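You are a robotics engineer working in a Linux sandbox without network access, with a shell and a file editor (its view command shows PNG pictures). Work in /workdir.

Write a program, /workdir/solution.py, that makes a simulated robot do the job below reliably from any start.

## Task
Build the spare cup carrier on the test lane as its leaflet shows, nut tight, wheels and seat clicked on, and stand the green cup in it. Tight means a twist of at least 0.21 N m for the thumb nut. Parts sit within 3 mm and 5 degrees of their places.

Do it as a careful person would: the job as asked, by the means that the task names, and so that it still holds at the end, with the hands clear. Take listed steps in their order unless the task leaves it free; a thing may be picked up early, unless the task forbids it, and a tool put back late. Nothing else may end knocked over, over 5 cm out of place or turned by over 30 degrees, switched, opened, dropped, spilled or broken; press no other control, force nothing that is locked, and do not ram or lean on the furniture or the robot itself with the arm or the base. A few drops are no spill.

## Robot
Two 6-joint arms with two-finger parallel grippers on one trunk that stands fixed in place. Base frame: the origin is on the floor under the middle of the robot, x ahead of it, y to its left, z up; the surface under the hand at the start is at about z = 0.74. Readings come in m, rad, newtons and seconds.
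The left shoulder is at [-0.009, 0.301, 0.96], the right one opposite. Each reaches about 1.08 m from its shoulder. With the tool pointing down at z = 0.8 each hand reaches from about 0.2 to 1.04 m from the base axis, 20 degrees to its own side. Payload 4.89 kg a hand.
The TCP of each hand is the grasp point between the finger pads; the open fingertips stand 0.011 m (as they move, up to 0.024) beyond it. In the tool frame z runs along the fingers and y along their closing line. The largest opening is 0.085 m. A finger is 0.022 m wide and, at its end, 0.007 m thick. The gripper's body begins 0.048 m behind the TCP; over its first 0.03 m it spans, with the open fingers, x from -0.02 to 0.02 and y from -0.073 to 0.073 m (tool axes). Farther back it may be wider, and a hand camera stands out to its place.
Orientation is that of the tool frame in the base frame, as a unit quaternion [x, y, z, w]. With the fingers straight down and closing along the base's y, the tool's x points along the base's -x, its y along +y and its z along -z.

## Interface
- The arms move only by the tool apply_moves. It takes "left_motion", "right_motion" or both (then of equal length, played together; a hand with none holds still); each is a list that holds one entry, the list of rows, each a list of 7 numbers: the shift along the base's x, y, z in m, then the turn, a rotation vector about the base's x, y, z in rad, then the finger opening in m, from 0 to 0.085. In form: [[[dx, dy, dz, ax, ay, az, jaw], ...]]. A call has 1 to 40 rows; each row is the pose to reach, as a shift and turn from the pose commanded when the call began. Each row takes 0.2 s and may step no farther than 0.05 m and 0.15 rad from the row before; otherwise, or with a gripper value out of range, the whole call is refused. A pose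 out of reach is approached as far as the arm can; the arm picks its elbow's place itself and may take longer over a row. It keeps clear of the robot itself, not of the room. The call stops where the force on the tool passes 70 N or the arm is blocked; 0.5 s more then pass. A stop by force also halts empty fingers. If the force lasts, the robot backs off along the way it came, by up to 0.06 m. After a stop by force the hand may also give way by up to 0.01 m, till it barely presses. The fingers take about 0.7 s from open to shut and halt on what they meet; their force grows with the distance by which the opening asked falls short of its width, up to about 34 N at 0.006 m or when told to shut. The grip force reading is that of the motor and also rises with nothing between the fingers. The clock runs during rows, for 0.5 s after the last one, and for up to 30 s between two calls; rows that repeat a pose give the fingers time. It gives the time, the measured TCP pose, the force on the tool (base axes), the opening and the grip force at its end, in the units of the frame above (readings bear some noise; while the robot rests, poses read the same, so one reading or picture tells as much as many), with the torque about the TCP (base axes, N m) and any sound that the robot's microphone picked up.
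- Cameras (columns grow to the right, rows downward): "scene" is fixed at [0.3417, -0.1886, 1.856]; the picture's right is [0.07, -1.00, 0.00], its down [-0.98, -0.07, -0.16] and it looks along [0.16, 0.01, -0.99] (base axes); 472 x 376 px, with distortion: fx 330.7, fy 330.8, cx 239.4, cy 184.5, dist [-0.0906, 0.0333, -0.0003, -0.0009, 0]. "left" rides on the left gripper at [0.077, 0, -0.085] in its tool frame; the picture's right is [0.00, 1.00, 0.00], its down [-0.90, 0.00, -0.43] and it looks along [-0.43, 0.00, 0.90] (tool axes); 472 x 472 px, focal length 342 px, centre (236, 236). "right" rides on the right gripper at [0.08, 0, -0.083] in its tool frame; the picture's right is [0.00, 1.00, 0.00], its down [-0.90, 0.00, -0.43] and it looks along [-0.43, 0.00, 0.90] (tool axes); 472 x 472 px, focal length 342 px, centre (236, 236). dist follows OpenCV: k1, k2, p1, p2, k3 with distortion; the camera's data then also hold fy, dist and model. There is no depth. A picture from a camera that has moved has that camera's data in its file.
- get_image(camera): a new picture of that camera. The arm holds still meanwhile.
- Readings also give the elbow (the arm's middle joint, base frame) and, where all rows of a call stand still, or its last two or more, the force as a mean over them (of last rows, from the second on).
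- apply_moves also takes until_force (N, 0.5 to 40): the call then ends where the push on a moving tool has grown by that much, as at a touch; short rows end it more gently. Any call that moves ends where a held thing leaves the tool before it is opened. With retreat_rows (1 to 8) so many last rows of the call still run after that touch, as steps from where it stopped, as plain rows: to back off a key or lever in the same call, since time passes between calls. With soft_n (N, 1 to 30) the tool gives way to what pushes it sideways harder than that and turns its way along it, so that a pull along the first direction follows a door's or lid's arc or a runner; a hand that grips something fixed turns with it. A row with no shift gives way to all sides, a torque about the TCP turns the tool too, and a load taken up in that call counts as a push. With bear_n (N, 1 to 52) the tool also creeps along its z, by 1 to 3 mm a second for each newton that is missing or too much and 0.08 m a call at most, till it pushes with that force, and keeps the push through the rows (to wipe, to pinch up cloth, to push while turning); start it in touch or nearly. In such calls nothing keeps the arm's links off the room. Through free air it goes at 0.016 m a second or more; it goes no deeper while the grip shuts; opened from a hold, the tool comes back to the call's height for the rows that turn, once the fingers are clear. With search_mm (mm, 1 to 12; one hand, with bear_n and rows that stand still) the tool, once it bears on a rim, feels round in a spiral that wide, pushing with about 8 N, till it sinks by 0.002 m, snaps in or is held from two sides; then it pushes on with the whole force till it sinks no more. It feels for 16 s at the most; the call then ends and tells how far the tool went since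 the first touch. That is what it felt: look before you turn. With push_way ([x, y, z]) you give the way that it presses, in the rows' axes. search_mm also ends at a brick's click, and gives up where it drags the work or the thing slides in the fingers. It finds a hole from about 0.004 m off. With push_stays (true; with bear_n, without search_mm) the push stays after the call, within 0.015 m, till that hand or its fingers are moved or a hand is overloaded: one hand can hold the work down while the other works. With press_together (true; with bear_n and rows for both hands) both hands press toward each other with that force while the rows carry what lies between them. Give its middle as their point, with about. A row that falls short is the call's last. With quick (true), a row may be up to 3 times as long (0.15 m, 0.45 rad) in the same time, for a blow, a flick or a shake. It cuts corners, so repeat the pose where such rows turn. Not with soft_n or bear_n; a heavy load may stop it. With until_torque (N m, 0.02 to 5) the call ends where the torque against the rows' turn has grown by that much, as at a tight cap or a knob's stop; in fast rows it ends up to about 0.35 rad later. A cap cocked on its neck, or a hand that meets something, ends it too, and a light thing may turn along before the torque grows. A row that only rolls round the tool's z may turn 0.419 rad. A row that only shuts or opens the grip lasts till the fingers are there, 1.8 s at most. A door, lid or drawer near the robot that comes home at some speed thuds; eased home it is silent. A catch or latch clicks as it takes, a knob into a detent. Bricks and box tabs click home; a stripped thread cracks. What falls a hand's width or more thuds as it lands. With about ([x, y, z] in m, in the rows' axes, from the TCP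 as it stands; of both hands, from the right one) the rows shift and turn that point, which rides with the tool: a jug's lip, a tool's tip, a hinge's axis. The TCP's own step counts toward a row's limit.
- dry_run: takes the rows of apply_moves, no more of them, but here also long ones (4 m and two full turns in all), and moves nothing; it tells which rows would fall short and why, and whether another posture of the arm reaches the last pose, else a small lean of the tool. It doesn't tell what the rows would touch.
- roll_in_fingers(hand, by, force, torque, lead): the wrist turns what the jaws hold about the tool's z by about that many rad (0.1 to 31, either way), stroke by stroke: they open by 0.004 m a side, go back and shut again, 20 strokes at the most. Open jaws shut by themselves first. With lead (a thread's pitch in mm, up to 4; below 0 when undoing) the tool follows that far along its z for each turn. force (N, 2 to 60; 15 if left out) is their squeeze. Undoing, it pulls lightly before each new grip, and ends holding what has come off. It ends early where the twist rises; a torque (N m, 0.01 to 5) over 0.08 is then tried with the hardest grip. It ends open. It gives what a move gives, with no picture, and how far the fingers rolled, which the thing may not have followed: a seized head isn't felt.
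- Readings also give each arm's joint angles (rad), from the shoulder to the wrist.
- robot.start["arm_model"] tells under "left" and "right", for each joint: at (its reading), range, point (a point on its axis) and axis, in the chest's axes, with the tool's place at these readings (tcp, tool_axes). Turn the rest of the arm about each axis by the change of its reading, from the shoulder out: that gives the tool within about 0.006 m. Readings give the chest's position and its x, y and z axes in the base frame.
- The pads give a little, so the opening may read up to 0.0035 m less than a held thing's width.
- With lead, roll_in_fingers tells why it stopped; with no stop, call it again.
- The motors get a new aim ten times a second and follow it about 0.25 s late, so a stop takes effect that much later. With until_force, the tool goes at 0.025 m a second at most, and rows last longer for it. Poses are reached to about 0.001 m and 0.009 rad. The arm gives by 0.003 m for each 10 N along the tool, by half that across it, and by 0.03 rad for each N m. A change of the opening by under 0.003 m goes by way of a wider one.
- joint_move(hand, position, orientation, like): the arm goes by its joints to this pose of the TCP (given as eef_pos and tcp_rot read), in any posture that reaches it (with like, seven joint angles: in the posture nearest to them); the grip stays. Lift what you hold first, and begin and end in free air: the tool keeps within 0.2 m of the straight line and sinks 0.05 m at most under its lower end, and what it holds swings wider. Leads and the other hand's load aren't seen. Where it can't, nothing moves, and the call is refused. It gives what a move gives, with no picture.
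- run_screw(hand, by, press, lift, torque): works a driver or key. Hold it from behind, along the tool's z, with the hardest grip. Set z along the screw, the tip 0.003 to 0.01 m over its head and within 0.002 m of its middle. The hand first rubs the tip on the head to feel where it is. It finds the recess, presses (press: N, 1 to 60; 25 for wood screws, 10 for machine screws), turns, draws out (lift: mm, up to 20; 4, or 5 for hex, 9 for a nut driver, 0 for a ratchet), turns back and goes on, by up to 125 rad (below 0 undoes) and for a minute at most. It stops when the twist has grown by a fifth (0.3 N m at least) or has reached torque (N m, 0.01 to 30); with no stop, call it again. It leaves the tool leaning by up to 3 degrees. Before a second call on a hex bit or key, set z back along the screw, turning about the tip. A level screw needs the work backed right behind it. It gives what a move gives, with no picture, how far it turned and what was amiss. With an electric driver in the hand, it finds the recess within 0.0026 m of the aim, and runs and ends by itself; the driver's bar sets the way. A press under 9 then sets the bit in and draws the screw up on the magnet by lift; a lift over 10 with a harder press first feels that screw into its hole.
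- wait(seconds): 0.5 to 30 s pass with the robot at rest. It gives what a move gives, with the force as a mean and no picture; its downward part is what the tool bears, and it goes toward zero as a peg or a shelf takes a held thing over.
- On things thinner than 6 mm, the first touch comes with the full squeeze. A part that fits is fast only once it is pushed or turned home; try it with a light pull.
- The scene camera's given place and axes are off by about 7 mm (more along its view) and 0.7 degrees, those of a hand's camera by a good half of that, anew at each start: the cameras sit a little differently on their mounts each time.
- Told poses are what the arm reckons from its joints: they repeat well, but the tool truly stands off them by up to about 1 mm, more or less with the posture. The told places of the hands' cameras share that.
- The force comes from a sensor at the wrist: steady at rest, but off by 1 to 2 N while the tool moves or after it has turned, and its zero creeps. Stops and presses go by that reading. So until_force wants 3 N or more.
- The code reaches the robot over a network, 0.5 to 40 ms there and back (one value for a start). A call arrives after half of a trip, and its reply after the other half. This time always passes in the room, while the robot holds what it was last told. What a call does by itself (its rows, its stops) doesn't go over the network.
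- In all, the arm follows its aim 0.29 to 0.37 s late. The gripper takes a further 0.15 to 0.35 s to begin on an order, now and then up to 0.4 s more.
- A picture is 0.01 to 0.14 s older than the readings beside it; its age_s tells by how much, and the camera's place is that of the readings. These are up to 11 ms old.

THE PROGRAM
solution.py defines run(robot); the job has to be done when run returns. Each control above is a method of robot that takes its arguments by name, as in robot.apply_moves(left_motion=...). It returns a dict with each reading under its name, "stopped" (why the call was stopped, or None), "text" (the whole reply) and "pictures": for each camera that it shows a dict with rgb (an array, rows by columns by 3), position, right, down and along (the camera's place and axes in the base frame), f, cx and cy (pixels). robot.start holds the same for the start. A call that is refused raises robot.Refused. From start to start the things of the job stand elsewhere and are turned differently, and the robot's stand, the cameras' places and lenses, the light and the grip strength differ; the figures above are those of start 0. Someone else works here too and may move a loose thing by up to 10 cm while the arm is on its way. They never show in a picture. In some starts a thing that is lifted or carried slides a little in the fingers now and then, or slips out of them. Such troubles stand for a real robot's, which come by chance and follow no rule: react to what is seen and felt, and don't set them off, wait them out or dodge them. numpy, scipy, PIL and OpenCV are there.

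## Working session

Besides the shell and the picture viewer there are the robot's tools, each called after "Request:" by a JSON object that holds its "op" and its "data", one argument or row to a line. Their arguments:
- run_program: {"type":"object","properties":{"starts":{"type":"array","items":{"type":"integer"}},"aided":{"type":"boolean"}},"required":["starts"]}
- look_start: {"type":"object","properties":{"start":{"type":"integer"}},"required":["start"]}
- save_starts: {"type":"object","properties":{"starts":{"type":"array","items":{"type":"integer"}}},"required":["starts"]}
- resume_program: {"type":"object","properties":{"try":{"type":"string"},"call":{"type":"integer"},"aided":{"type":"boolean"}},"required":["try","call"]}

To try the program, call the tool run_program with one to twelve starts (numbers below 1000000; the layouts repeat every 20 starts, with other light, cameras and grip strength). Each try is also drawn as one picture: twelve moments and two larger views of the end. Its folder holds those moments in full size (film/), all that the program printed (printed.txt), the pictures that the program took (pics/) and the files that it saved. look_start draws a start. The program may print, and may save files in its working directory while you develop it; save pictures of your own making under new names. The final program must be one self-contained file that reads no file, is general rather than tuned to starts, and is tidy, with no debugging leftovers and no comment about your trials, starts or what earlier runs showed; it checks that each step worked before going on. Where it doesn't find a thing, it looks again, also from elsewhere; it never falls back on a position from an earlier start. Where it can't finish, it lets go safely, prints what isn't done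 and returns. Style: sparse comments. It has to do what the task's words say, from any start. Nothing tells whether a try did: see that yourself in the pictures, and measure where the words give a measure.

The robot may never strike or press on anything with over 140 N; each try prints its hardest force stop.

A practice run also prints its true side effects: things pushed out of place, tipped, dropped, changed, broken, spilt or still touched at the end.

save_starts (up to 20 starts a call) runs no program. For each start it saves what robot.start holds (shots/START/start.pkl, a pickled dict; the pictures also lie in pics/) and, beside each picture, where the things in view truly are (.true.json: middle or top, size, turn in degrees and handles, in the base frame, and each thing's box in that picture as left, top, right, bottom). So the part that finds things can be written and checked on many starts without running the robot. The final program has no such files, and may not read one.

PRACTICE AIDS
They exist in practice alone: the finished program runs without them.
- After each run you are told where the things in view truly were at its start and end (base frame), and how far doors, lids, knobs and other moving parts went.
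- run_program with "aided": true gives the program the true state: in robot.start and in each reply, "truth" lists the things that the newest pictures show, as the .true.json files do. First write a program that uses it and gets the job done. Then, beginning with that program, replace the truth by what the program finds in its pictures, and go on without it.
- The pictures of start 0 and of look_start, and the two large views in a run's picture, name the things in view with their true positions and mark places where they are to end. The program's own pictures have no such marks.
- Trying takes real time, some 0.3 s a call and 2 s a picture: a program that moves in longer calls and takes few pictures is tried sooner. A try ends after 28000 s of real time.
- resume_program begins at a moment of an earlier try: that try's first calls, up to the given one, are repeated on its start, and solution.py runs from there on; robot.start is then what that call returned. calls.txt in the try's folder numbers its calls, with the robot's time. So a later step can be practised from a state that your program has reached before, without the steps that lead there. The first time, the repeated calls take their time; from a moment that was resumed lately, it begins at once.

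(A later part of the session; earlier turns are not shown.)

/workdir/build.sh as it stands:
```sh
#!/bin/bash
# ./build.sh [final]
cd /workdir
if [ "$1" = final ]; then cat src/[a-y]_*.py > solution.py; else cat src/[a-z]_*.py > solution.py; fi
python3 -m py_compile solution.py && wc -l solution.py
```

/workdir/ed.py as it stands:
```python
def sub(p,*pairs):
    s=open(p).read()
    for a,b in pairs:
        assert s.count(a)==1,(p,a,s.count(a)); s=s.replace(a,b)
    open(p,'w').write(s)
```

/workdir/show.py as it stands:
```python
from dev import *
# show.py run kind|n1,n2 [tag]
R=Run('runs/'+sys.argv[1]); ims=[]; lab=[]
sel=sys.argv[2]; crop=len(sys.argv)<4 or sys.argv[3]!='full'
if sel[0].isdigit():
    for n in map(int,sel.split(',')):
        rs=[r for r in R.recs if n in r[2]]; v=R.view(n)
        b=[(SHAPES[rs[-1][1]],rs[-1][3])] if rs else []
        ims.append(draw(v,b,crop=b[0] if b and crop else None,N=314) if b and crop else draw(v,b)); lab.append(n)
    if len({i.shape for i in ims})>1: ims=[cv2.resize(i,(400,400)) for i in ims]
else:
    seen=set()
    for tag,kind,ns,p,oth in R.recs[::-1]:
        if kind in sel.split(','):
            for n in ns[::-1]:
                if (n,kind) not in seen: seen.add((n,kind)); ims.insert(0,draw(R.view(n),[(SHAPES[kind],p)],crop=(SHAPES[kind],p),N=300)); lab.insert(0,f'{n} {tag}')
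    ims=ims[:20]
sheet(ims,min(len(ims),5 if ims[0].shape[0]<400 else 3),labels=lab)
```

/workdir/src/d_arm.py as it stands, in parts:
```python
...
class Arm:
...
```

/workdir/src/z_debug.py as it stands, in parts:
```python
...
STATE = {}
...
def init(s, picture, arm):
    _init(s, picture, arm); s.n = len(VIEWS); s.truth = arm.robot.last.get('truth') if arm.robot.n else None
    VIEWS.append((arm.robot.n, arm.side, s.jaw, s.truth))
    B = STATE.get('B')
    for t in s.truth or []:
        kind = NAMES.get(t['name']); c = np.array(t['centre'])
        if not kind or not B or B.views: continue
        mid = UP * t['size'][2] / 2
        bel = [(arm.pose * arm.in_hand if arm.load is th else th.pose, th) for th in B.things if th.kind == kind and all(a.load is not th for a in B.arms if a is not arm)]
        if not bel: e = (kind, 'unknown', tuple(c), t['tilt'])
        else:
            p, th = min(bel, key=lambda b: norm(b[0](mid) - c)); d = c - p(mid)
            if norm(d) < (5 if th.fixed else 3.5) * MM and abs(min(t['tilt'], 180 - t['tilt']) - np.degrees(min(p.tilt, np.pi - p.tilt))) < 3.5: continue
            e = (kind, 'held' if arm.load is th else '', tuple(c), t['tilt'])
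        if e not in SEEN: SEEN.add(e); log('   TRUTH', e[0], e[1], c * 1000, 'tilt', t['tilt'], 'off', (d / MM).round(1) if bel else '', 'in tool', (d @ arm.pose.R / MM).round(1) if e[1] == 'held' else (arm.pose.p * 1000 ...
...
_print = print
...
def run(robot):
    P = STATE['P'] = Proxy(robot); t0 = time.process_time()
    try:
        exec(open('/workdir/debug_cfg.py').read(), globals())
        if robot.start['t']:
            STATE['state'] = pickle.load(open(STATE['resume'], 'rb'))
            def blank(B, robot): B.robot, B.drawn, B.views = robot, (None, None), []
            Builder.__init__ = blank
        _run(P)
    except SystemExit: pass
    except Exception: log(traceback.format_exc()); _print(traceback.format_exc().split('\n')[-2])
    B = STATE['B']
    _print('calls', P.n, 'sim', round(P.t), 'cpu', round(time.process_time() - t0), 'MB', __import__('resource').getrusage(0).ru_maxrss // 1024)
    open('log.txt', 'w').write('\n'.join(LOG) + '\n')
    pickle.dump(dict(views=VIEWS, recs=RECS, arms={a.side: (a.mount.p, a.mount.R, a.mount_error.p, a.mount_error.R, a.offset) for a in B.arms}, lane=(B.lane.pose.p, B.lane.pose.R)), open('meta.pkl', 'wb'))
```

```bash
cd /workdir; python3 sum.py 020 | cut -c1-165
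```

```text
== 020_start21 9 steps 5 searches
  wheel [111 p45 217s] hold wheel 0.42 d [0.01 0.76 2.26] rot [-0.16 0.15 0.] w 21.6/21.6 true [-1.3 0.5 -1.9] tilt 0
  seal [188 p65 329s] TRUTH seal held [686. -134. 808.] tilt 4 off [4. 5.2 -1.9] in tool [-6.7 -0.9 0.7]
  seal [188 p65 329s] hold seal 0.45 d [-5.72 -0.36 3.26] rot [0.11 -6.99 0.02] w 11.5/12.0 true [-1.3 -0.5 -2.6] tilt 4
  nut [220 p74 379s] SHIFT nut [661. -411. 740.]
  nut [230 p76 396s] !! apply_moves stopped in row 4 (right hand): the held thing left the tool; the commanded pose is now the measured one
  nut [230 p76 396s] PRINT the right arm did not get through (stopped in row 4 (right hand): the held thing left the tool; the commanded pose is now the measured one
  nut [233 p77 399s] TRUTH nut unknown [662. -499. 747.] tilt 0 off in tool [696. -469. 931.]
  nut [235 p78 403s] FOUND nut [661. -500. 747.] tilt 0 cpu 22
  nut [235 p78 403s] SHIFT nut [661. -411. 740.]
  nut [244 p80 436s] !! apply_moves stopped in row 7 (right hand): the held thing left the tool; the commanded pose is now the measured one
  nut [244 p80 436s] PRINT the right arm did not get through (stopped in row 7 (right hand): the held thing left the tool; the commanded pose is now the measured one
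  nut [247 p81 438s] TRUTH nut unknown [699. -475. 747.] tilt 0 off in tool [651. -368. 931.]
  nut [249 p82 442s] FOUND nut [698. -476. 747.] tilt 0 cpu 22
  nut [262 p86 482s] !! apply_moves stopped in row 8 (right hand): the held thing left the tool; the commanded pose is now the measured one
  nut [262 p86 482s] PRINT the right arm did not get through (stopped in row 8 (right hand): the held thing left the tool; the commanded pose is now the measured one
  nut [267 p87 486s] TRUTH nut unknown [712. -407. 747.] tilt 180 off in tool [740. -437. 932.]
  nut [269 p88 490s] FOUND nut [711. -408. 747.] tilt 0 cpu 19
  nut [286 p93 536s] lower gap -6.3 free true [0.3 1.6 -0.3] tilt 179
  nut [291 p94 543s] lower gap -6.4 free true [-0.4 1.6 -0.4] tilt 179
  nut [292 p94 544s] PRINT the nut does not go into its place
  nut [322 p101 594s] PRESS 12 6 d [-3.94 1.09 10.06] gap -6.9 7s true [1.7 -0.6 -0.9] tilt 179 F [0.4 0.5 0.7]
  nut [323 p101 595s] PRINT the nut does not go into its place
  nut [351 p107 643s] PRESS 12 4 d [0.57 2.54 11.41] gap -6.6 4s true [-0.2 -3.4 -0.6] tilt 180 F [-0.2 -0.7 1.2]
  nut [356 p108 650s] lower gap -6.4 free true [-0.5 -3. -0.4] tilt 180
  nut [357 p108 652s] PRINT the nut does not go into its place
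  nut [368 p110 670s] TRUTH nut [713. -405. 747.] tilt 180 off [1.8 3. 0.] in tool [713. -86. 915.]
  nut [382 p114 690s] lower gap -6.2 free true [-2.3 -0.9 -0.2] tilt 179
  nut [387 p115 698s] lower gap -6.4 free true [-2.1 -0.7 -0.4] tilt 180
  nut [388 p115 699s] PRINT the nut does not go into its place
  nut [412 p121 735s] lower gap -6.5 free true [-2.2 0.8 -0.5] tilt 180
  nut [417 p122 742s] lower gap -6.4 free true [-1.8 0.7 -0.4] tilt 180
  nut [418 p122 744s] PRINT the nut does not go into its place
  nut [442 p128 780s] lower gap -6.6 free true [2.7 -1.1 -0.6] tilt 179
  nut [447 p129 787s] lower gap -6.6 free true [2. -0.5 -0.6] tilt 179
  nut [448 p129 788s] PRINT the nut does not go into its place
  nut [458 p131 805s] TRUTH nut [712. -404. 747.] tilt 180 off [0.8 4. 0.] in tool [714. -197. 916.]
  nut [472 p135 826s] lower gap -6.4 free true [0.2 1.2 -0.4] tilt 180
  nut [477 p136 833s] lower gap -6.6 free true [-0. 1.4 -0.6] tilt 179
  nut [478 p136 834s] PRINT the nut does not go into its place
  nut [486 p137 847s] PRINT stopped: the nut could not be put in its place
  nut [488 p137 852s] PRINT not done: nut, weight, weight, slug, slug, seat, cup
== 020_start23 15 steps 0 searches
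  seal [187 p65 337s] lower gap 3.3 touch true [2. 0.3 0.] tilt 2
  weight [254 p86 596s] hold weight 0.69 d [-1.68 -0.01 2.29] rot [-0.53 3.22 -0.02] w 24.9/24.9 true [1. 0.2 -2.1] tilt 0
  slug [329 p109 714s] measure slug [0.15 0.07] rise -0.0 d [1.32 2.01 0.] rot [-0. 0. -0.] lane [1.89 -39.33 40.31] 
  slug [333 p111 717s] measure slug [0. 0.06] rise -0.1 d [-3.03 -2.26 0.] rot [-0. -0. -0.] lane [-2.37 -34.96 40.31] 
  slug [333 p111 717s] PRINT the slug is not seen in its place
  slug [336 p112 720s] TRUTH slug [720. -140. 793.] tilt 0 off [76.8 -1.1 -0.3] in tool [764. -143. 936.]
  slug [338 p113 724s] FOUND slug [720. -140. 793.] tilt 2 cpu 14
  cup [370 p123 782s] TRUTH cup held [682. -143. 901.] tilt 0 off [-0.1 -4.1 0.7] in tool [0.7 -3.9 -1.2]
== 020_start24 6 steps 3 searches
  clamp [52 p26 102s] SHIFT cup [413. -261. 740.]
  clamp [62 p29 148s] hold cup 0.53 d [-1.47 1.68 0.75] rot [-0.14 0.06 -0.01] w 4.5/4.5 true [-0.3 1.1 -1.1] tilt 1
  wheel [181 p63 330s] hold wheel 0.49 d [-13.57 0.51 7.25] rot [0.37 -19.15 0.18] w 22.1/22.1 true [11.1 0.9 -8.6] tilt 0
  wheel [185 p63 338s] PRESS 20 d [-5.99 -0.43 9.34] gap -8.9 3s true [12.7 0.5 -11.3] tilt 36 F [-1.4 -0.3 0.3]
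  wheel [187 p63 342s] PRESS 32 d [-0.77 0.32 0.69] gap -9.8 4s true [12.4 1. -11.4] tilt 36 F [-2.3 0.8 3.8]
  wheel [188 p63 343s] short 3 d [-0.9 1. -1.49] rot [-1.12 0.48 -0.04] [637. -211. 833.]
  wheel [192 p64 346s] TRUTH wheel held [632. -198. 818.] tilt 36 off [-1.3 3.5 17.2] in tool [12.7 0.3 -12.1]
  wheel [192 p64 346s] hold wheel 0.58 d [2.34 -0.1 6.47] rot [0.24 3.6 0.19] w 21.6/22.1 true [10.8 0.4 -18.3] tilt 36
  wheel [196 p64 354s] PRESS 20 d [-3.89 -1.22 9.07] gap -14.6 3s true [11.4 0.3 -19.1] tilt 31 F [-1.5 3.2 1.2]
  wheel [198 p64 357s] PRESS 32 d [-0.24 -0.27 0.2] gap -14.9 4s true [11.6 0.5 -19.2] tilt 31 F [-2.3 3.9 5.5]
  wheel [199 p64 359s] short 4 d [1.4 -1.1 -1.] rot [-0.96 0.28 -0.49] [636. -213. 838.]
  wheel [200 p64 360s] short 3 d [1.5 -1.3 -0.9] rot [-1.05 0.34 -0.47] [636. -213. 838.]
  wheel [201 p64 361s] PRINT the wheel does not go into its place
  wheel [204 p65 365s] TRUTH clamp [586. -143. 783.] tilt 5 off [3.7 -2.1 7.6] in tool [529. -284. 831.]
  wheel [204 p65 365s] TRUTH sled [586. -144. 792.] tilt 5 off [2.7 -3.3 7.] in tool [529. -284. 831.]
  wheel [204 p65 365s] TRUTH wheel [537. -83. 781.] tilt 5 off [5. -2.7 2.6] in tool [529. -284. 831.]
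  wheel [204 p65 365s] TRUTH wheel [536. -203. 781.] tilt 5 off [2.7 -2.9 2.6] in tool [529. -284. 831.]
  wheel [204 p65 365s] TRUTH wheel held [529. -270. 815.] tilt 31 off [0.6 0.6 21.7] in tool [11.4 0.9 -18.5]
  wheel [204 p65 365s] TRUTH wheel [637. -84. 789.] tilt 5 off [3.4 -3.3 10.6] in tool [529. -284. 831.]
  wheel [204 p65 365s] hold wheel 0.66 d [2.04 0.03 -3.53] rot [0.15 0.3 0.09] w 21.6/22.1 true [9.4 0.8 -14.9] tilt 31
  wheel [206 p65 372s] lower gap -7.5 free true [9.7 0.2 -15.7] tilt 32
  wheel [206 p65 372s] PRINT the wheel did not come down on the table
  wheel [209 p66 379s] TRUTH wheel held [623. -380. 785.] tilt 32 off [1.1 0.8 17.8] in tool [8.8 1.5 -15.5]
  wheel [211 p66 383s] lower gap -6.9 free true [8.8 1.6 -15.6] tilt 32
  wheel [211 p66 383s] PRINT the wheel did not come down on the table
  wheel [214 p67 390s] TRUTH wheel held [592. -409. 785.] tilt 32 off [-1.3 1.3 17.8] in tool [9. -1.4 -15.4]
  wheel [216 p67 395s] lower gap -7.0 free true [9.5 -1.6 -15.4] tilt 32
  wheel [216 p67 395s] PRINT the wheel did not come down on the table
  wheel [219 p68 398s] TRUTH wheel held [562. -439. 785.] tilt 32 off [-0.5 2.2 18.4] in tool [9.8 -1.8 -15.6]
  wheel [221 p68 403s] lower gap -7.1 free true [9.7 -2.1 -15.3] tilt 32
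  wheel [221 p68 403s] PRINT the wheel did not come down on the table
  wheel [221 p68 403s] PRINT stopped: the wheel cannot be set down
  wheel [226 p68 413s] PRINT not done: wheel, seal, drum, nut, weight, weight, slug, slug, seat, cup
== 020_start26 15 steps 1 searches
  wheel [165 p60 299s] hold wheel 0.44 d [-0.44 -0.05 2.47] rot [0.01 0.1 0.] w 22.0/22.0 true [-0.9 0.8 -2.6] tilt 1
  weight [264 p88 616s] hold weight 0.69 d [-0.63 0.17 3.66] rot [0.23 1.48 0.04] w 24.0/24.0 true [1.8 -0.8 -3.1] tilt 0
  weight [266 p88 623s] lower gap -3.5 touch true [2.1 -0.6 -3.9] tilt 0
  slug [339 p111 735s] measure slug [0. 0.02] rise -0.2 d [-2.85 -3.02 0.] rot [0. -0. 0.] lane [-5.39 -35.44 40.] 
  slug [343 p113 738s] measure slug [0. -0.] rise -0.2 d [-4.1 -3.4 0.] rot [0. -0. 0.] lane [-5.77 -34.19 40.] 
  slug [343 p113 738s] PRINT the slug is not seen in its place
  slug [346 p114 741s] TRUTH slug [620. -93. 793.] tilt 0 off [75.5 -1.2 -0.] in tool [656. -97. 936.]
  slug [348 p115 745s] FOUND slug [620. -92. 793.] tilt 2 cpu 13
  cup [380 p125 804s] hold cup 0.58 d [2.13 0.48 -3.69] rot [0.46 -0.25 0.11] w 5.6/5.6 true [-3.3 0.5 2.7] tilt 0
  cup [382 p125 810s] lower gap 3.4 touch true [-3. 0.2 2.6] tilt 0
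== 020_start27 15 steps 2 searches
  wheel [114 p45 214s] hold wheel 0.48 d [0. 0.9 2.54] rot [-0.06 -0.17 0.] w 22.0/22.0 true [0.1 0.7 -2.9] tilt 0
  wheel [132 p50 238s] hold wheel 0.52 d [-0.01 0.86 2.63] rot [0.01 -0.33 -0.] w 21.6/21.6 true [0.7 0.1 -2.8] tilt 0
  wheel [169 p60 283s] hold wheel 0.59 d [-0. 0.96 2.54] rot [0.05 -0.04 -0.] w 21.6/21.6 true [0.1 0.1 -2.4] tilt 0
  seal [188 p65 309s] hold seal 0.77 d [-2.77 0.28 -0.71] rot [1.92 -0.59 0.7] w 12.0/12.0 true [0.4 -2. -1.2] tilt 0
  nut [220 p74 359s] SHIFT nut [682. -389. 740.]
  nut [261 p83 816s] TRUTH nut [732. -89. 801.] tilt 0 off [-0.8 0.9 -3.5] in tool [796. -74. 904.]
  weight [312 p97 1624s] hold weight 0.61 d [-0.56 0.81 3.23] rot [0.17 -0.46 0.03] w 24.4/24.4 true [-0.5 -0.5 -3.2] tilt 0
  weight [314 p97 1630s] lower gap -3.2 touch true [-0.1 -0. -3.] tilt 0
== 020_start28 15 steps 4 searches
  clamp [54 p27 137s] TRUTH cup [952. -393. 793.] tilt 0 off [-0.2 3.5 0.] in tool [732. -26. 865.]
  seal [188 p65 319s] lower gap 4.0 touch true [-1.2 0.8 0.1] tilt 3
  slug [322 p107 675s] hold slug 0.38 d [-0. 0.56 2.19] rot [-0.2 0.39 -0.] w 14.1/14.1 true [-0.4 1.7 -2.6] tilt 0
  cup [362 p119 731s] hold cup 0.58 d [0.89 1.82 -3.28] rot [0.02 -0.2 0.02] w 5.2/5.2 true [-2.9 0.5 2.6] tilt 1
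```

```bash
cd /workdir; grep -n "STEP nut" -A22 runs/020_start21/log.txt | grep "pick\|hold\|measure nut" | cut -c1-150; echo; grep "STEP nut" -A45 runs/020_start27/log.txt | grep -v "measure\|pick" | cut -c1-170; python3 show.py 020_start24 62,63,64 full; cp m1.png m2.png; python3 show.py 020_start23 106,107,108,109,110,111 full
```

```text
71-[220 p74 379s] pick nut right lean 10 cost 0.32 [ 661. -500.  740.]
72-[223 p75 388s]   measure nut [0.87] rise -0.2 d [0.51 0.04 0.  ] rot [-0.  0.  0.] lane [-358.51   19.32    0.5 ] 
73-[225 p76 390s]   measure nut [0.87 0.49] rise -0.4 d [-0.13  0.11  0.  ] rot [-0.01  0.    0.  ] lane [-358.4    19.45    0.5 ] 
81-[235 p78 403s] pick nut right lean 10 cost 0.36 [ 661. -500.  740.]
82-[237 p79 427s]   measure nut [0.9] rise -0.3 d [ 0.33 -0.37  0.  ] rot [ 0.  0. -0.] lane [-359.01   19.99    0.5 ] 
83-[239 p80 429s]   measure nut [0.9  0.59] rise 0.0 d [-0.04 -0.05  0.  ] rot [ 0.    0.01 -0.  ] lane [-359.06   20.03    0.5 ] 

[220 p74 359s] STEP nut
[220 p74 359s] SHIFT nut [ 682. -389.  740.]
[231 p77 378s]   hold nut 0.59 d [0.04 0.64 0.02] rot [ 0.01 -0.59  0.01] w 27.2/27.2 true [-0.5  0.2 -0.5] tilt 0
[233 p77 382s]   lower gap 0.1 touch true [-0.   0.6  0.1] tilt 0
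[249 p82 404s]   hold nut 0.68 d [0.02 0.84 0.01] rot [-0.15 -0.51  0.  ] w 28.0/28.0 true [ 0.5  0.1 -0.5] tilt 0
[251 p82 409s]   lower gap 0.9 touch true [ 0.3  0.2 -0.1] tilt 0
[252 p82 474s]    roll 18.326 0.8266 None
[253 p82 536s]    roll 15.708 0.8223 None
[254 p82 600s]    roll 12.566 0.8216 None
[255 p82 677s]    roll 9.46 0.8208 None
[256 p82 749s]    roll 13.648 0.8198 None
[257 p82 809s]    roll 13.614 0.8183 None
[261 p83 816s]    TRUTH nut  [732. -89. 801.] tilt 0 off [-0.8  0.9 -3.5] in tool [796. -74. 904.]
[271 p86 894s]    roll 11.118 0.8238 None
[272 p86 955s]    roll 11.345 0.8233 None
[273 p86 1021s]    roll 9.634 0.8225 None
[274 p86 1081s]    roll 15.533 0.8203 None
[275 p86 1170s]    roll 12.758 0.8186 None
[288 p90 1256s]    roll 9.111 0.8237 None
[289 p90 1316s]    roll 14.486 0.8232 None
[290 p90 1394s]    roll 9.617 0.8231 None
[291 p90 1456s]    roll 16.581 0.821 None
[292 p90 1527s]    roll 15.708 0.8199 None
[293 p90 1601s]    !! roll_in_fingers the twist at the wrist rose to the torque asked for
[293 p90 1601s]    roll 9.111 0.8187 the twist at the wrist rose to the torque asked for
[298 p92 1607s] STEP weight
```

View /workdir/m2.png

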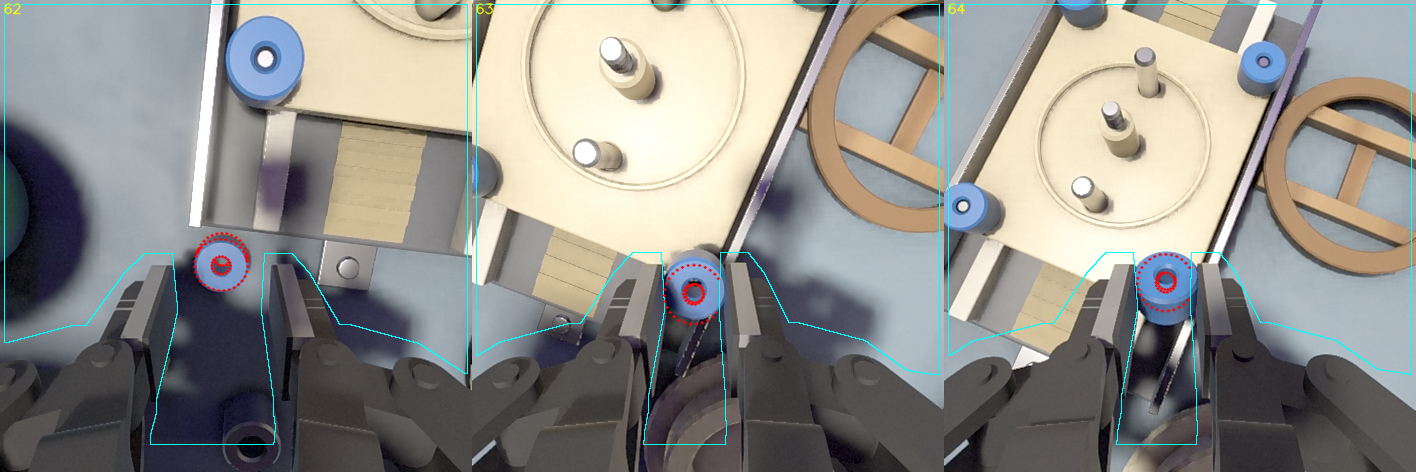

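View /workdir/m1.png

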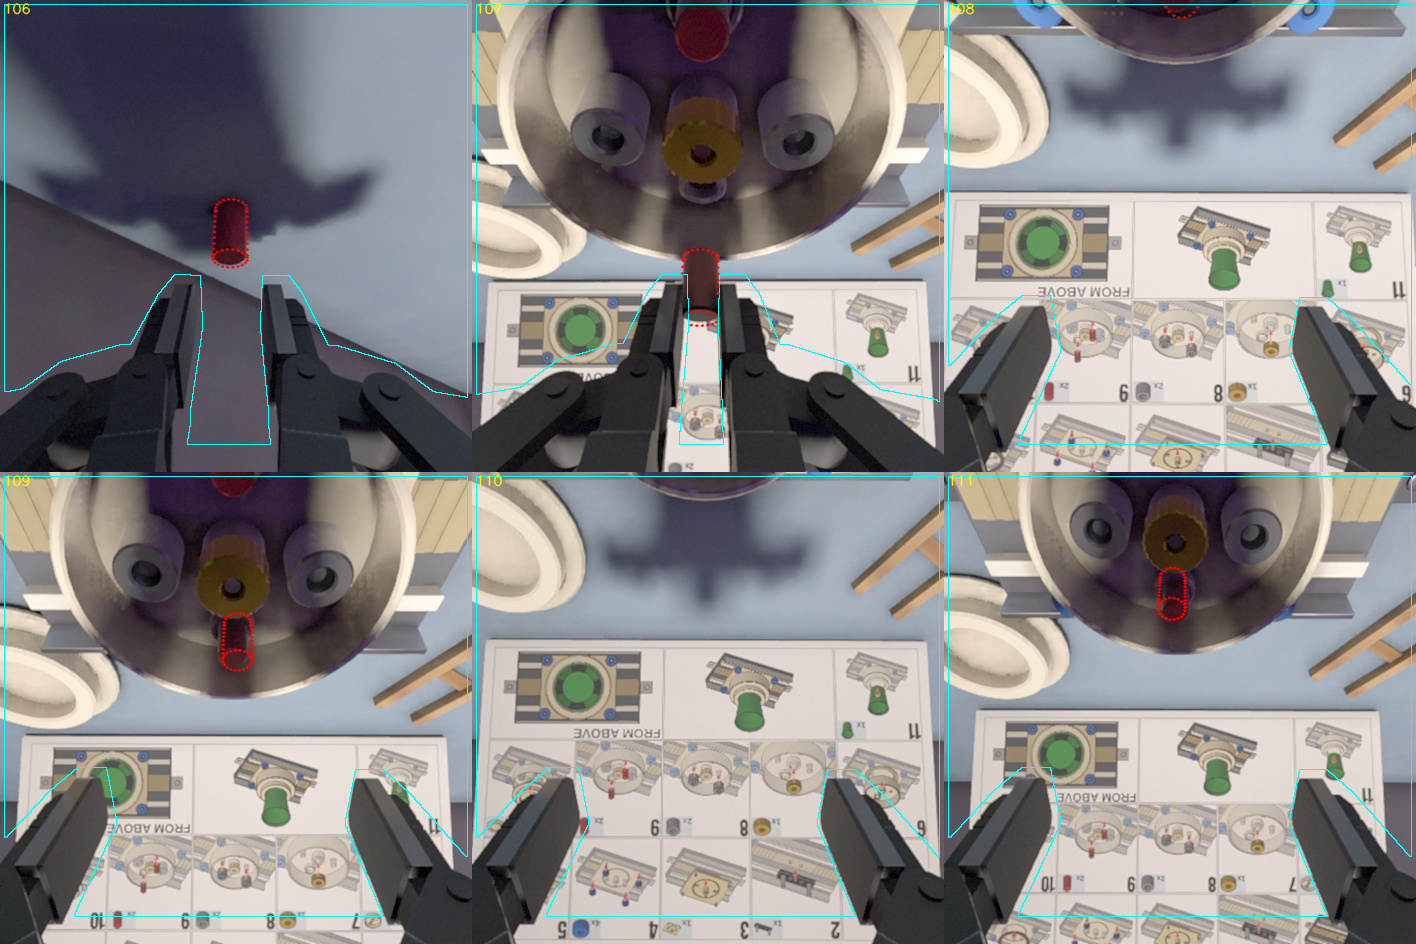

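```bash
cd /workdir; for d in runs/018* runs/019_start20 runs/020*; do echo $d $(grep "   roll" $d/log.txt | awk '{print $3,$5,$6 ";"}' | head -5); done; cat > debug_cfg.py <<'E'
STATE['resume']='/workdir/runs/020_start27/state8.pkl'
STATE['until']=9
_screw=Arm.screw
def screw(arm,*a,**k):
    _screw(arm,*a,**k); _print(arm.text[:900]); _print([(t['yaw'],t['centre']) for t in arm.robot.last.get('truth') or [] if 'nut' in t['name']])
    STATE['ns']=STATE.get('ns',0)+1
    if STATE['ns']>=3: raise SystemExit
Arm.screw=screw
E
```

```text
runs/018_start22 558s] 18.326 0.8263; 624s] 15.708 0.8233; 660s] 3.927 0.823;
runs/019_start20 527s] 18.326 0.8244; 591s] 15.708 0.8214; 627s] 3.944 0.8211;
runs/020_start21
runs/020_start23 471s] 18.326 0.8254; 537s] 15.708 0.8232; 575s] 4.416 0.8222;
runs/020_start24
runs/020_start26 469s] 18.326 0.826; 534s] 15.708 0.8227; 572s] 4.276 0.8219;
runs/020_start27 474s] 18.326 0.8266; 536s] 15.708 0.8223; 600s] 12.566 0.8216; 677s] 9.46 0.8208; 749s] 13.648 0.8198;
runs/020_start28 458s] 18.326 0.8266; 521s] 15.708 0.8239; 559s] 4.398 0.8233;
```

Request:
{"op": "resume_program", "data": {
  "try": "020_start27",
  "call": 220,
  "aided": true
}}

```text
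start 27: the program ran to its end; ended at 599 s after 34 calls; force stops 0; side effects: none; picture: runs/021_start27/film.png
truly, at the start (base frame, m): belt clamp middle [0.944, -0.385, 0.761], turned -170.0 degrees; carrier sled middle [0.705, 0.18, 0.761], turned -144.0 degrees; drum seal middle [0.874, -0.002, 0.752], turned -90.0 degrees; carrier drum middle [0.943, 0.259, 0.759], turned 177.0 degrees; ballast weight middle [0.842, -0.276, 0.751], turned -138.0 degrees; sensor slug middle [0.592, -0.131, 0.753], turned -22.0 degrees; ballast weight middle [0.666, -0.225, 0.751], turned 126.0 degrees; sensor slug middle [0.925, -0.325, 0.753], turned 73.0 degrees; test cup middle [0.889, -0.47, 0.793], turned -84.0 degrees; guide wheel middle [0.535, -0.13, 0.747], turned -123.0 degrees; guide wheel middle [0.51, -0.251, 0.747], turned 38.0 degrees; guide wheel middle [0.619, -0.317, 0.747], turned -70.0 degrees; guide wheel middle [0.666, -0.3, 0.747], turned -85.0 degrees; thumb nut middle [0.674, -0.515, 0.747], turned 76.0 degrees; cup seat middle [0.867, -0.175, 0.754], turned 86.0 degrees; orange valve cap middle [0.662, 0.42, 0.756], turned 90.0 degrees
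truly, at the end (base frame, m): belt clamp middle [0.732, -0.09, 0.775], turned -91.0 degrees; carrier sled middle [0.732, -0.091, 0.785], turned -91.0 degrees; carrier drum middle [0.732, -0.091, 0.795], turned 89.0 degrees; ballast weight middle [0.842, -0.276, 0.751], turned -138.0 degrees; sensor slug middle [0.592, -0.131, 0.753], turned -22.0 degrees; ballast weight middle [0.666, -0.225, 0.751], turned 126.0 degrees; test cup middle [0.889, -0.47, 0.793], turned -84.0 degrees; guide wheel middle [0.681, -0.15, 0.779], turned 44.0 degrees; guide wheel middle [0.783, -0.031, 0.779], turned -50.0 degrees; guide wheel middle [0.683, -0.03, 0.779], turned -64.0 degrees; thumb nut middle [0.732, -0.091, 0.801], turned 89.0 degrees; cup seat middle [0.867, -0.175, 0.754], turned 86.0 degrees; seal rest middle [0.873, -0.003, 0.745], turned -88.0 degrees; carrier leaflet middle [1.044, -0.09, 0.873], turned -90.0 degrees; orange valve cap middle [0.662, 0.42, 0.756], turned 90.0 degrees
[0.15, 0.14, -0.01]
left_grip_width: 0.0853
left_grasp_force: 0.1
left_joint angles: [-0.045, -0.51, 0.0, 2.155, 1.648, 1.574, -0.044]
left_elbow: [-0.147, 0.404, 1.331]
right_eef_pos: [0.7318, -0.0901, 0.8253]
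right_tcp_rot: [0.925, 0.38, -0.005, -0.006]
right_ft_force: [1.2, 3.7, 5.6]
right_mean force: [1.03, 3.52, 5.87]
right_ft_torque: [-0.56, 0.19, -0.08]
right_grip_width: 0.0424
right_grasp_force: 0.1
right_joint angles: [0.272, 0.778, 0.0, 1.311, 2.077, 1.56, 2.635]
right_elbow: [0.3448, -0.3329, 1.2629]
chest position: [0.0, -0.0001, 0.9598]
chest axes: [[1.0, 0.0, 0.0], [0.0, 1.0, 0.0], [0.0, 0.0, 1.0]]
fingers rolled: 18.326
strokes: 7
[(139.0, [0.732, -0.09, 0.805])]
t: 535.5
left_eef_pos: [0.3498, 0.2996, 1.0599]
left_tcp_rot: [-0.001, 1.0, 0.002, 0.001]
left_ft_force: [2.1, -0.3, -0.2]
left_mean force: [1.99, -0.4, -0.17]
left_ft_torque: [0.06, 0.23, -0.02]
left_grip_width: 0.0853
left_grasp_force: 0.0
left_joint angles: [-0.045, -0.51, 0.0, 2.155, 1.648, 1.574, -0.044]
left_elbow: [-0.147, 0.404, 1.331]
right_eef_pos: [0.7316, -0.0904, 0.8219]
right_tcp_rot: [0.924, 0.382, -0.006, -0.003]
right_ft_force: [0.6, 3.5, 6.0]
right_mean force: [0.68, 3.65, 5.83]
right_ft_torque: [-0.53, 0.11, -0.08]
right_grip_width: 0.0424
right_grasp_force: 0.1
right_joint angles: [0.274, 0.782, 0.0, 1.312, 2.082, 1.566, 2.632]
right_elbow: [0.3462, -0.332, 1.261]
chest position: [0.0, -0.0001, 0.9598]
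chest axes: [[1.0, 0.0, 0.0], [0.0, 1.0, 0.0], [0.0, 0.0, 1.0]]
fingers rolled: 15.708
strokes: 6
[(-30.0, [0.732, -0.09, 0.802])]
t: 598.8
left_eef_pos: [0.3498, 0.2996, 1.0599]
left_tcp_rot: [-0.001, 1.0, 0.002, 0.001]
left_ft_force: [1.8, -1.0, 0.8]
left_mean force: [1.77, -0.85, 0.66]
left_ft_torque: [0.15, 0.19, -0.01]
left_grip_width: 0.0853
left_grasp_force: 0.1
left_joint angles: [-0.045, -0.51, 0.0, 2.155, 1.648, 1.574, -0.044]
left_elbow: [-0.147, 0.404, 1.331]
right_eef_pos: [0.7321, -0.0908, 0.8207]
right_tcp_rot: [0.187, 0.982, 0.004, -0.011]
right_ft_force: [0.1, 0.8, 1.8]
right_mean force: [0.36, 0.68, 2.12]
right_ft_torque: [-0.14, 0.02, -0.04]
right_grip_width: 0.042
right_grasp_force: 0.1
right_joint angles: [0.271, 0.784, 0.0, 1.312, 2.08, 1.555, 0.644]
right_elbow: [0.347, -0.333, 1.261]
chest position: [0.0, -0.0001, 0.9598]
chest axes: [[1.0, 0.0, 0.0], [0.0, 1.0, 0.0], [0.0, 0.0, 1.0]]
fingers rolled: 10.594
strokes: 6
stopped: the twist at the wrist rose to the torque asked for
[(89.0, [0.732, -0.091, 0.801])]
calls 254 sim 599 cpu 3 MB 230
```

```bash
cd /workdir; tail -3 runs/021_start27/calls.txt; cat > debug_cfg.py <<'E'
def exp(robot):
    def mv(rows,**k):
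        r=robot.apply_moves(right_motion=[rows],**k); return r
    def show(tag,r): _print(tag,r['right_ft_torque'],r['right_ft_force'],r['right_grip_width'],r['right_grasp_force'],r['right_joint angles'][-1],r['stopped'])
    show('open',robot.wait(seconds=0.5))
    show('grip',mv([[0,0,0,0,0,0,0.]]*3))
    for k in range(14): show(k,mv([[0,0,0,0,0,-0.04,0.]]*2))
    show('open',mv([[0,0,0,0,0,0,0.04]]*3))
    r=robot.get_image(camera='right'); _print([(t['name'],t['yaw'],t['centre']) for t in r['truth'] if 'nut' in t['name'] or 'sled' in t['name']])
exp(STATE['P'].r); STATE['B']=None
import os,sys; sys.stdout.flush(); raise SystemExit
E
python3 - <<'E'
from ed import sub
sub('/workdir/src/z_debug.py',("    B = STATE['B']\n","    B = STATE.get('B')\n    if B is None: return\n"))
E
./build.sh
```

```text
252 473.9 s roll_in_fingers
253 535.5 s roll_in_fingers
254 598.8 s roll_in_fingers
1787 solution.py
```

Request:
{"op": "resume_program", "data": {
  "try": "021_start27",
  "call": 254,
  "aided": true
}}

```text
start 27: the program ran to its end; ended at 433 s after 18 calls; force stops 0; side effects: none; picture: runs/022_start27/film.png
truly, at the start (base frame, m): belt clamp middle [0.944, -0.385, 0.761], turned -170.0 degrees; carrier sled middle [0.705, 0.18, 0.761], turned -144.0 degrees; drum seal middle [0.874, -0.002, 0.752], turned -90.0 degrees; carrier drum middle [0.943, 0.259, 0.759], turned 177.0 degrees; ballast weight middle [0.842, -0.276, 0.751], turned -138.0 degrees; sensor slug middle [0.592, -0.131, 0.753], turned -22.0 degrees; ballast weight middle [0.666, -0.225, 0.751], turned 126.0 degrees; sensor slug middle [0.925, -0.325, 0.753], turned 73.0 degrees; test cup middle [0.889, -0.47, 0.793], turned -84.0 degrees; guide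 wheel middle [0.535, -0.13, 0.747], turned -123.0 degrees; guide wheel middle [0.51, -0.251, 0.747], turned 38.0 degrees; guide wheel middle [0.619, -0.317, 0.747], turned -70.0 degrees; guide wheel middle [0.666, -0.3, 0.747], turned -85.0 degrees; thumb nut middle [0.674, -0.515, 0.747], turned 76.0 degrees; cup seat middle [0.867, -0.175, 0.754], turned 86.0 degrees; orange valve cap middle [0.662, 0.42, 0.756], turned 90.0 degrees
truly, at the end (base frame, m): belt clamp middle [0.732, -0.09, 0.775], turned -89.0 degrees; carrier sled middle [0.733, -0.09, 0.785], turned -89.0 degrees; carrier drum middle [0.733, -0.09, 0.795], turned 91.0 degrees; ballast weight middle [0.842, -0.276, 0.751], turned -138.0 degrees; sensor slug middle [0.592, -0.131, 0.753], turned -22.0 degrees; ballast weight middle [0.666, -0.225, 0.751], turned 126.0 degrees; test cup middle [0.889, -0.47, 0.793], turned -84.0 degrees; guide wheel middle [0.684, -0.15, 0.779], turned 46.0 degrees; guide wheel middle [0.782, -0.029, 0.779], turned -49.0 degrees; guide wheel middle [0.682, -0.03, 0.779], turned -62.0 degrees; thumb nut middle [0.666, -0.485, 0.754], turned 140.0 degrees; cup seat middle [0.867, -0.175, 0.754], turned 86.0 degrees; seal rest middle [0.873, -0.003, 0.745], turned -88.0 degrees; carrier leaflet middle [1.044, -0.09, 0.873], turned -90.0 degrees; orange valve cap middle [0.662, 0.42, 0.756], turned 90.0 degrees
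open [-0.02, 0.01, -0.02] [-0.1, 0.1, 0.8] 0.0 16.1 0.019 None
grip [0.02, 0.05, -0.01] [0.2, -0.2, 1.0] 0.0 16.4 0.019 None
0 [0.04, 0.07, -0.01] [0.4, -0.3, 0.5] 0.0 15.9 0.056 None
1 [0.05, 0.05, 0.02] [0.4, -0.3, 0.9] 0.0 16.1 0.096 None
2 [-0.08, 0.01, 0.0] [-0.1, 0.5, 0.8] 0.0 15.6 0.138 None
3 [-0.02, -0.06, -0.03] [-0.5, 0.0, 1.0] 0.0 15.3 0.178 None
4 [-0.05, 0.05, -0.02] [0.3, 0.4, 0.7] 0.0 16.2 0.218 None
5 [0.01, 0.0, -0.01] [-0.2, 0.0, 1.0] 0.0 15.9 0.257 None
6 [-0.03, 0.07, -0.01] [0.3, 0.2, 0.8] 0.0 16.5 0.295 None
7 [-0.05, 0.05, -0.02] [0.4, 0.4, 0.8] 0.0 16.0 0.335 None
8 [-0.07, 0.04, -0.01] [0.2, 0.5, 0.7] 0.0 16.4 0.377 None
9 [-0.06, 0.01, -0.02] [0.2, 0.4, 1.8] 0.0 16.0 0.417 None
10 [-0.11, 0.03, -0.02] [0.2, 0.7, 1.4] 0.0 16.0 0.457 None
11 [-0.12, 0.05, -0.02] [0.3, 0.8, 1.4] 0.0 16.7 0.496 None
12 [-0.16, 0.06, -0.03] [0.3, 1.1, 1.4] 0.0 16.3 0.532 None
13 [-0.07, 0.03, -0.03] [0.1, 0.5, 2.0] 0.0 16.3 0.574 None
open [-0.13, 0.05, -0.02] [0.3, 0.8, 2.3] 0.04 0.1 0.574 None
[('carrier sled', -89.0, [0.733, -0.09, 0.785]), ('thumb nut', 140.0, [0.666, -0.485, 0.754])]
```

```bash
cd /workdir; sed -n 220,236p runs/022_start27/calls.txt | tr '\n' ';'; echo; sed -n 220,236p runs/021_start27/calls.txt | tr '\n' ';'; echo; grep "pick nut\|hold nut" runs/020_start21/log.txt | cut -c1-140; grep -h "pick nut\|hold nut" runs/018*/log.txt runs/020_start27/log.txt runs/016*/log.txt | cut -c1-140;  python3 show.py 020_start21 nut
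```

```text
220 359.1 s get_image;221 364.2 s apply_moves;222 367.9 s apply_moves;223 367.9 s get_image;224 370.3 s apply_moves;225 370.3 s get_image;226 371.1 s apply_moves;227 372.9 s apply_moves;228 374.1 s apply_moves;229 375.2 s apply_moves;230 377.8 s apply_moves;231 377.8 s get_image;232 378.7 s apply_moves;233 382.1 s apply_moves;234 383.5 s apply_moves;235 384.6 s apply_moves;236 388.3 s apply_moves;
220 359.1 s get_image;221 364.2 s apply_moves;222 367.9 s apply_moves;223 367.9 s get_image;224 370.3 s apply_moves;225 370.3 s get_image;226 371.1 s apply_moves;227 372.9 s apply_moves;228 374.1 s apply_moves;229 375.2 s apply_moves;230 377.8 s apply_moves;231 377.8 s get_image;232 378.9 s apply_moves;233 382.1 s apply_moves;234 383.3 s apply_moves;235 384.4 s apply_moves;236 388.2 s apply_moves;
[220 p74 379s] pick nut right lean 10 cost 0.32 [ 661. -500.  740.]
[235 p78 403s] pick nut right lean 10 cost 0.36 [ 661. -500.  740.]
[253 p84 468s] pick nut right lean 0 cost 0.00 [ 698. -476.  740.]
[274 p90 516s] pick nut right lean 0 cost 0.05 [ 711. -408.  740.]
[284 p93 531s]   hold nut 0.67 d [-0.02  0.85  0.  ] rot [0.01 0.59 0.  ] w 27.1/27.1 true [-0.2  1.4  0.1] tilt 180
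[289 p94 538s]   hold nut 0.69 d [-0.02  0.07  0.  ] rot [-0.09  0.35  0.  ] w 27.1/27.1 true [-0.   1.1 -0.4] tilt 179
[295 p95 549s]   hold nut 0.48 d [-0.  -0.4 -0. ] rot [ 0.24  0.06 -0.  ] w 27.1/27.1 true [1.1 0.9 0.4] tilt 179
[304 p97 562s] pick nut right lean 0 cost 0.09 [ 711. -408.  740.]
[314 p100 576s]   hold nut 0.64 d [-0.02  1.07  0.  ] rot [ 0.25  0.69 -0.  ] w 27.1/27.1 true [ 2.4 -0.2  0.2] tilt 180
[319 p101 583s]   hold nut 0.62 d [-0.01  0.22 -0.  ] rot [-0.26  0.24  0.  ] w 27.1/27.1 true [ 2.  -0.3 -0.2] tilt 179
[326 p102 599s]   hold nut 0.37 d [ 0. -0.  0.] rot [ 0.07  1.57 -0.  ] w 27.1/27.1 true [ 2.6 -2.1 -0.3] tilt 179
[337 p104 620s] pick nut right lean 0 cost 0.14 [ 711. -408.  740.]
[348 p107 635s]   hold nut 0.52 d [-0.01  0.66 -0.  ] rot [ 0.08  0.09 -0.  ] w 27.6/27.6 true [-0.3 -3.   0. ] tilt 180
[354 p108 646s]   hold nut 0.49 d [-0.01  0.06  0.  ] rot [ 0.15  0.23 -0.  ] w 27.6/27.6 true [-0.1 -3.4 -0.6] tilt 180
[360 p109 656s]   hold nut 0.63 d [-0.01 -0.1  -0.  ] rot [0.07 0.28 0.  ] w 27.6/27.6 true [-0.8 -3.3 -0. ] tilt 180
[370 p111 671s] pick nut right lean 0 cost 0.03 [ 711. -408.  740.]
[380 p114 685s]   hold nut 0.46 d [0.01 0.47 0.  ] rot [ 0.27 -0.02 -0.  ] w 27.1/27.1 true [-2.2 -1.3  0.4] tilt 180
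[385 p115 693s]   hold nut 0.43 d [ 0.01 -0.16 -0.  ] rot [ 0.36  0.04 -0.  ] w 27.1/27.1 true [-2.2 -0.6 -0.3] tilt 180
[391 p116 703s]   hold nut 0.69 d [0.01 0.49 0.01] rot [ 0.25  0.03 -0.  ] w 27.1/27.1 true [-2.1  0.1  0.3] tilt 179
[400 p118 716s] pick nut right lean 0 cost 0.01 [ 711. -408.  740.]
[410 p121 730s]   hold nut 0.57 d [0.01 1.2  0.  ] rot [ 0.14 -0.3  -0.  ] w 27.1/27.6 true [-1.4  0.4  0.2] tilt 180
[415 p122 738s]   hold nut 0.59 d [0.01 0.09 0.  ] rot [-0.11 -0.06 -0.  ] w 27.1/27.6 true [-2.   0.4 -0.4] tilt 180
[421 p123 747s]   hold nut 0.52 d [ 0.02  0.21 -0.  ] rot [-0.05 -0.13 -0.  ] w 27.1/27.6 true [-0.2  1.6  1.1] tilt 180
[430 p125 761s] pick nut right lean 0 cost 0.17 [ 711. -408.  740.]
[440 p128 775s]   hold nut 0.55 d [-0.01  0.84  0.  ] rot [0.47 0.43 0.  ] w 27.6/27.6 true [ 2.3 -0.9  0. ] tilt 180
[445 p129 782s]   hold nut 0.56 d [-0.01  0.01  0.  ] rot [0.16 0.27 0.  ] w 27.6/27.6 true [ 1.8 -1.1 -0.5] tilt 179
[451 p130 792s]   hold nut 0.36 d [-0.01  0.79  0.01] rot [0.15 0.41 0.  ] w 27.6/27.6 true [ 2.5 -2.8 -0.7] tilt 179
[460 p132 806s] pick nut right lean 0 cost 0.06 [ 711. -408.  740.]
[470 p135 821s]   hold nut 0.63 d [-0.02  0.83 -0.  ] rot [0.05 0.8  0.  ] w 26.9/26.9 true [-0.   1.8 -0.2] tilt 180
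[475 p136 828s]   hold nut 0.61 d [-0.02  0.44  0.  ] rot [-0.36  0.49  0.01] w 26.9/26.9 true [ 0.1  0.9 -0.2] tilt 179
[481 p137 839s]   hold nut 0.51 d [-0.01 -0.71  0.  ] rot [-0.02  0.23 -0.  ] w 26.9/26.9 true [1.4 1.4 0.6] tilt 179
[237 p80 433s] pick nut right lean 20 cost 0.62 [ 895. -493.  740.]
[249 p83 456s]   hold nut 0.71 d [-0.02 -0.97 -0.  ] rot [0.28 0.42 0.1 ] w 27.2/27.2 true [-0.4  0.2 -0.2] tilt 0
[257 p85 469s] pick nut right lean 0 cost 0.00 [ 842. -360.  740.]
[267 p88 484s]   hold nut 0.67 d [ 0.04 -0.27 -0.  ] rot [-0.57 -0.45 -0.  ] w 27.2/27.2 true [-0.2 -0.5 -0.2] tilt 0
[220 p74 359s] pick nut right lean 30 cost 0.89 [ 674. -516.  740.]
[231 p77 378s]   hold nut 0.59 d [0.04 0.64 0.02] rot [ 0.01 -0.59  0.01] w 27.2/27.2 true [-0.5  0.2 -0.5] tilt 0
[239 p79 390s] pick nut right lean 0 cost 0.00 [ 682. -389.  740.]
[249 p82 404s]   hold nut 0.68 d [0.02 0.84 0.01] rot [-0.15 -0.51  0.  ] w 28.0/28.0 true [ 0.5  0.1 -0.5] tilt 0
[263 p84 817s] pick nut right lean 0 cost 0.00 [732. -89. 797.]
[280 p88 1175s] pick nut right lean 0 cost 0.00 [732. -90. 797.]
```

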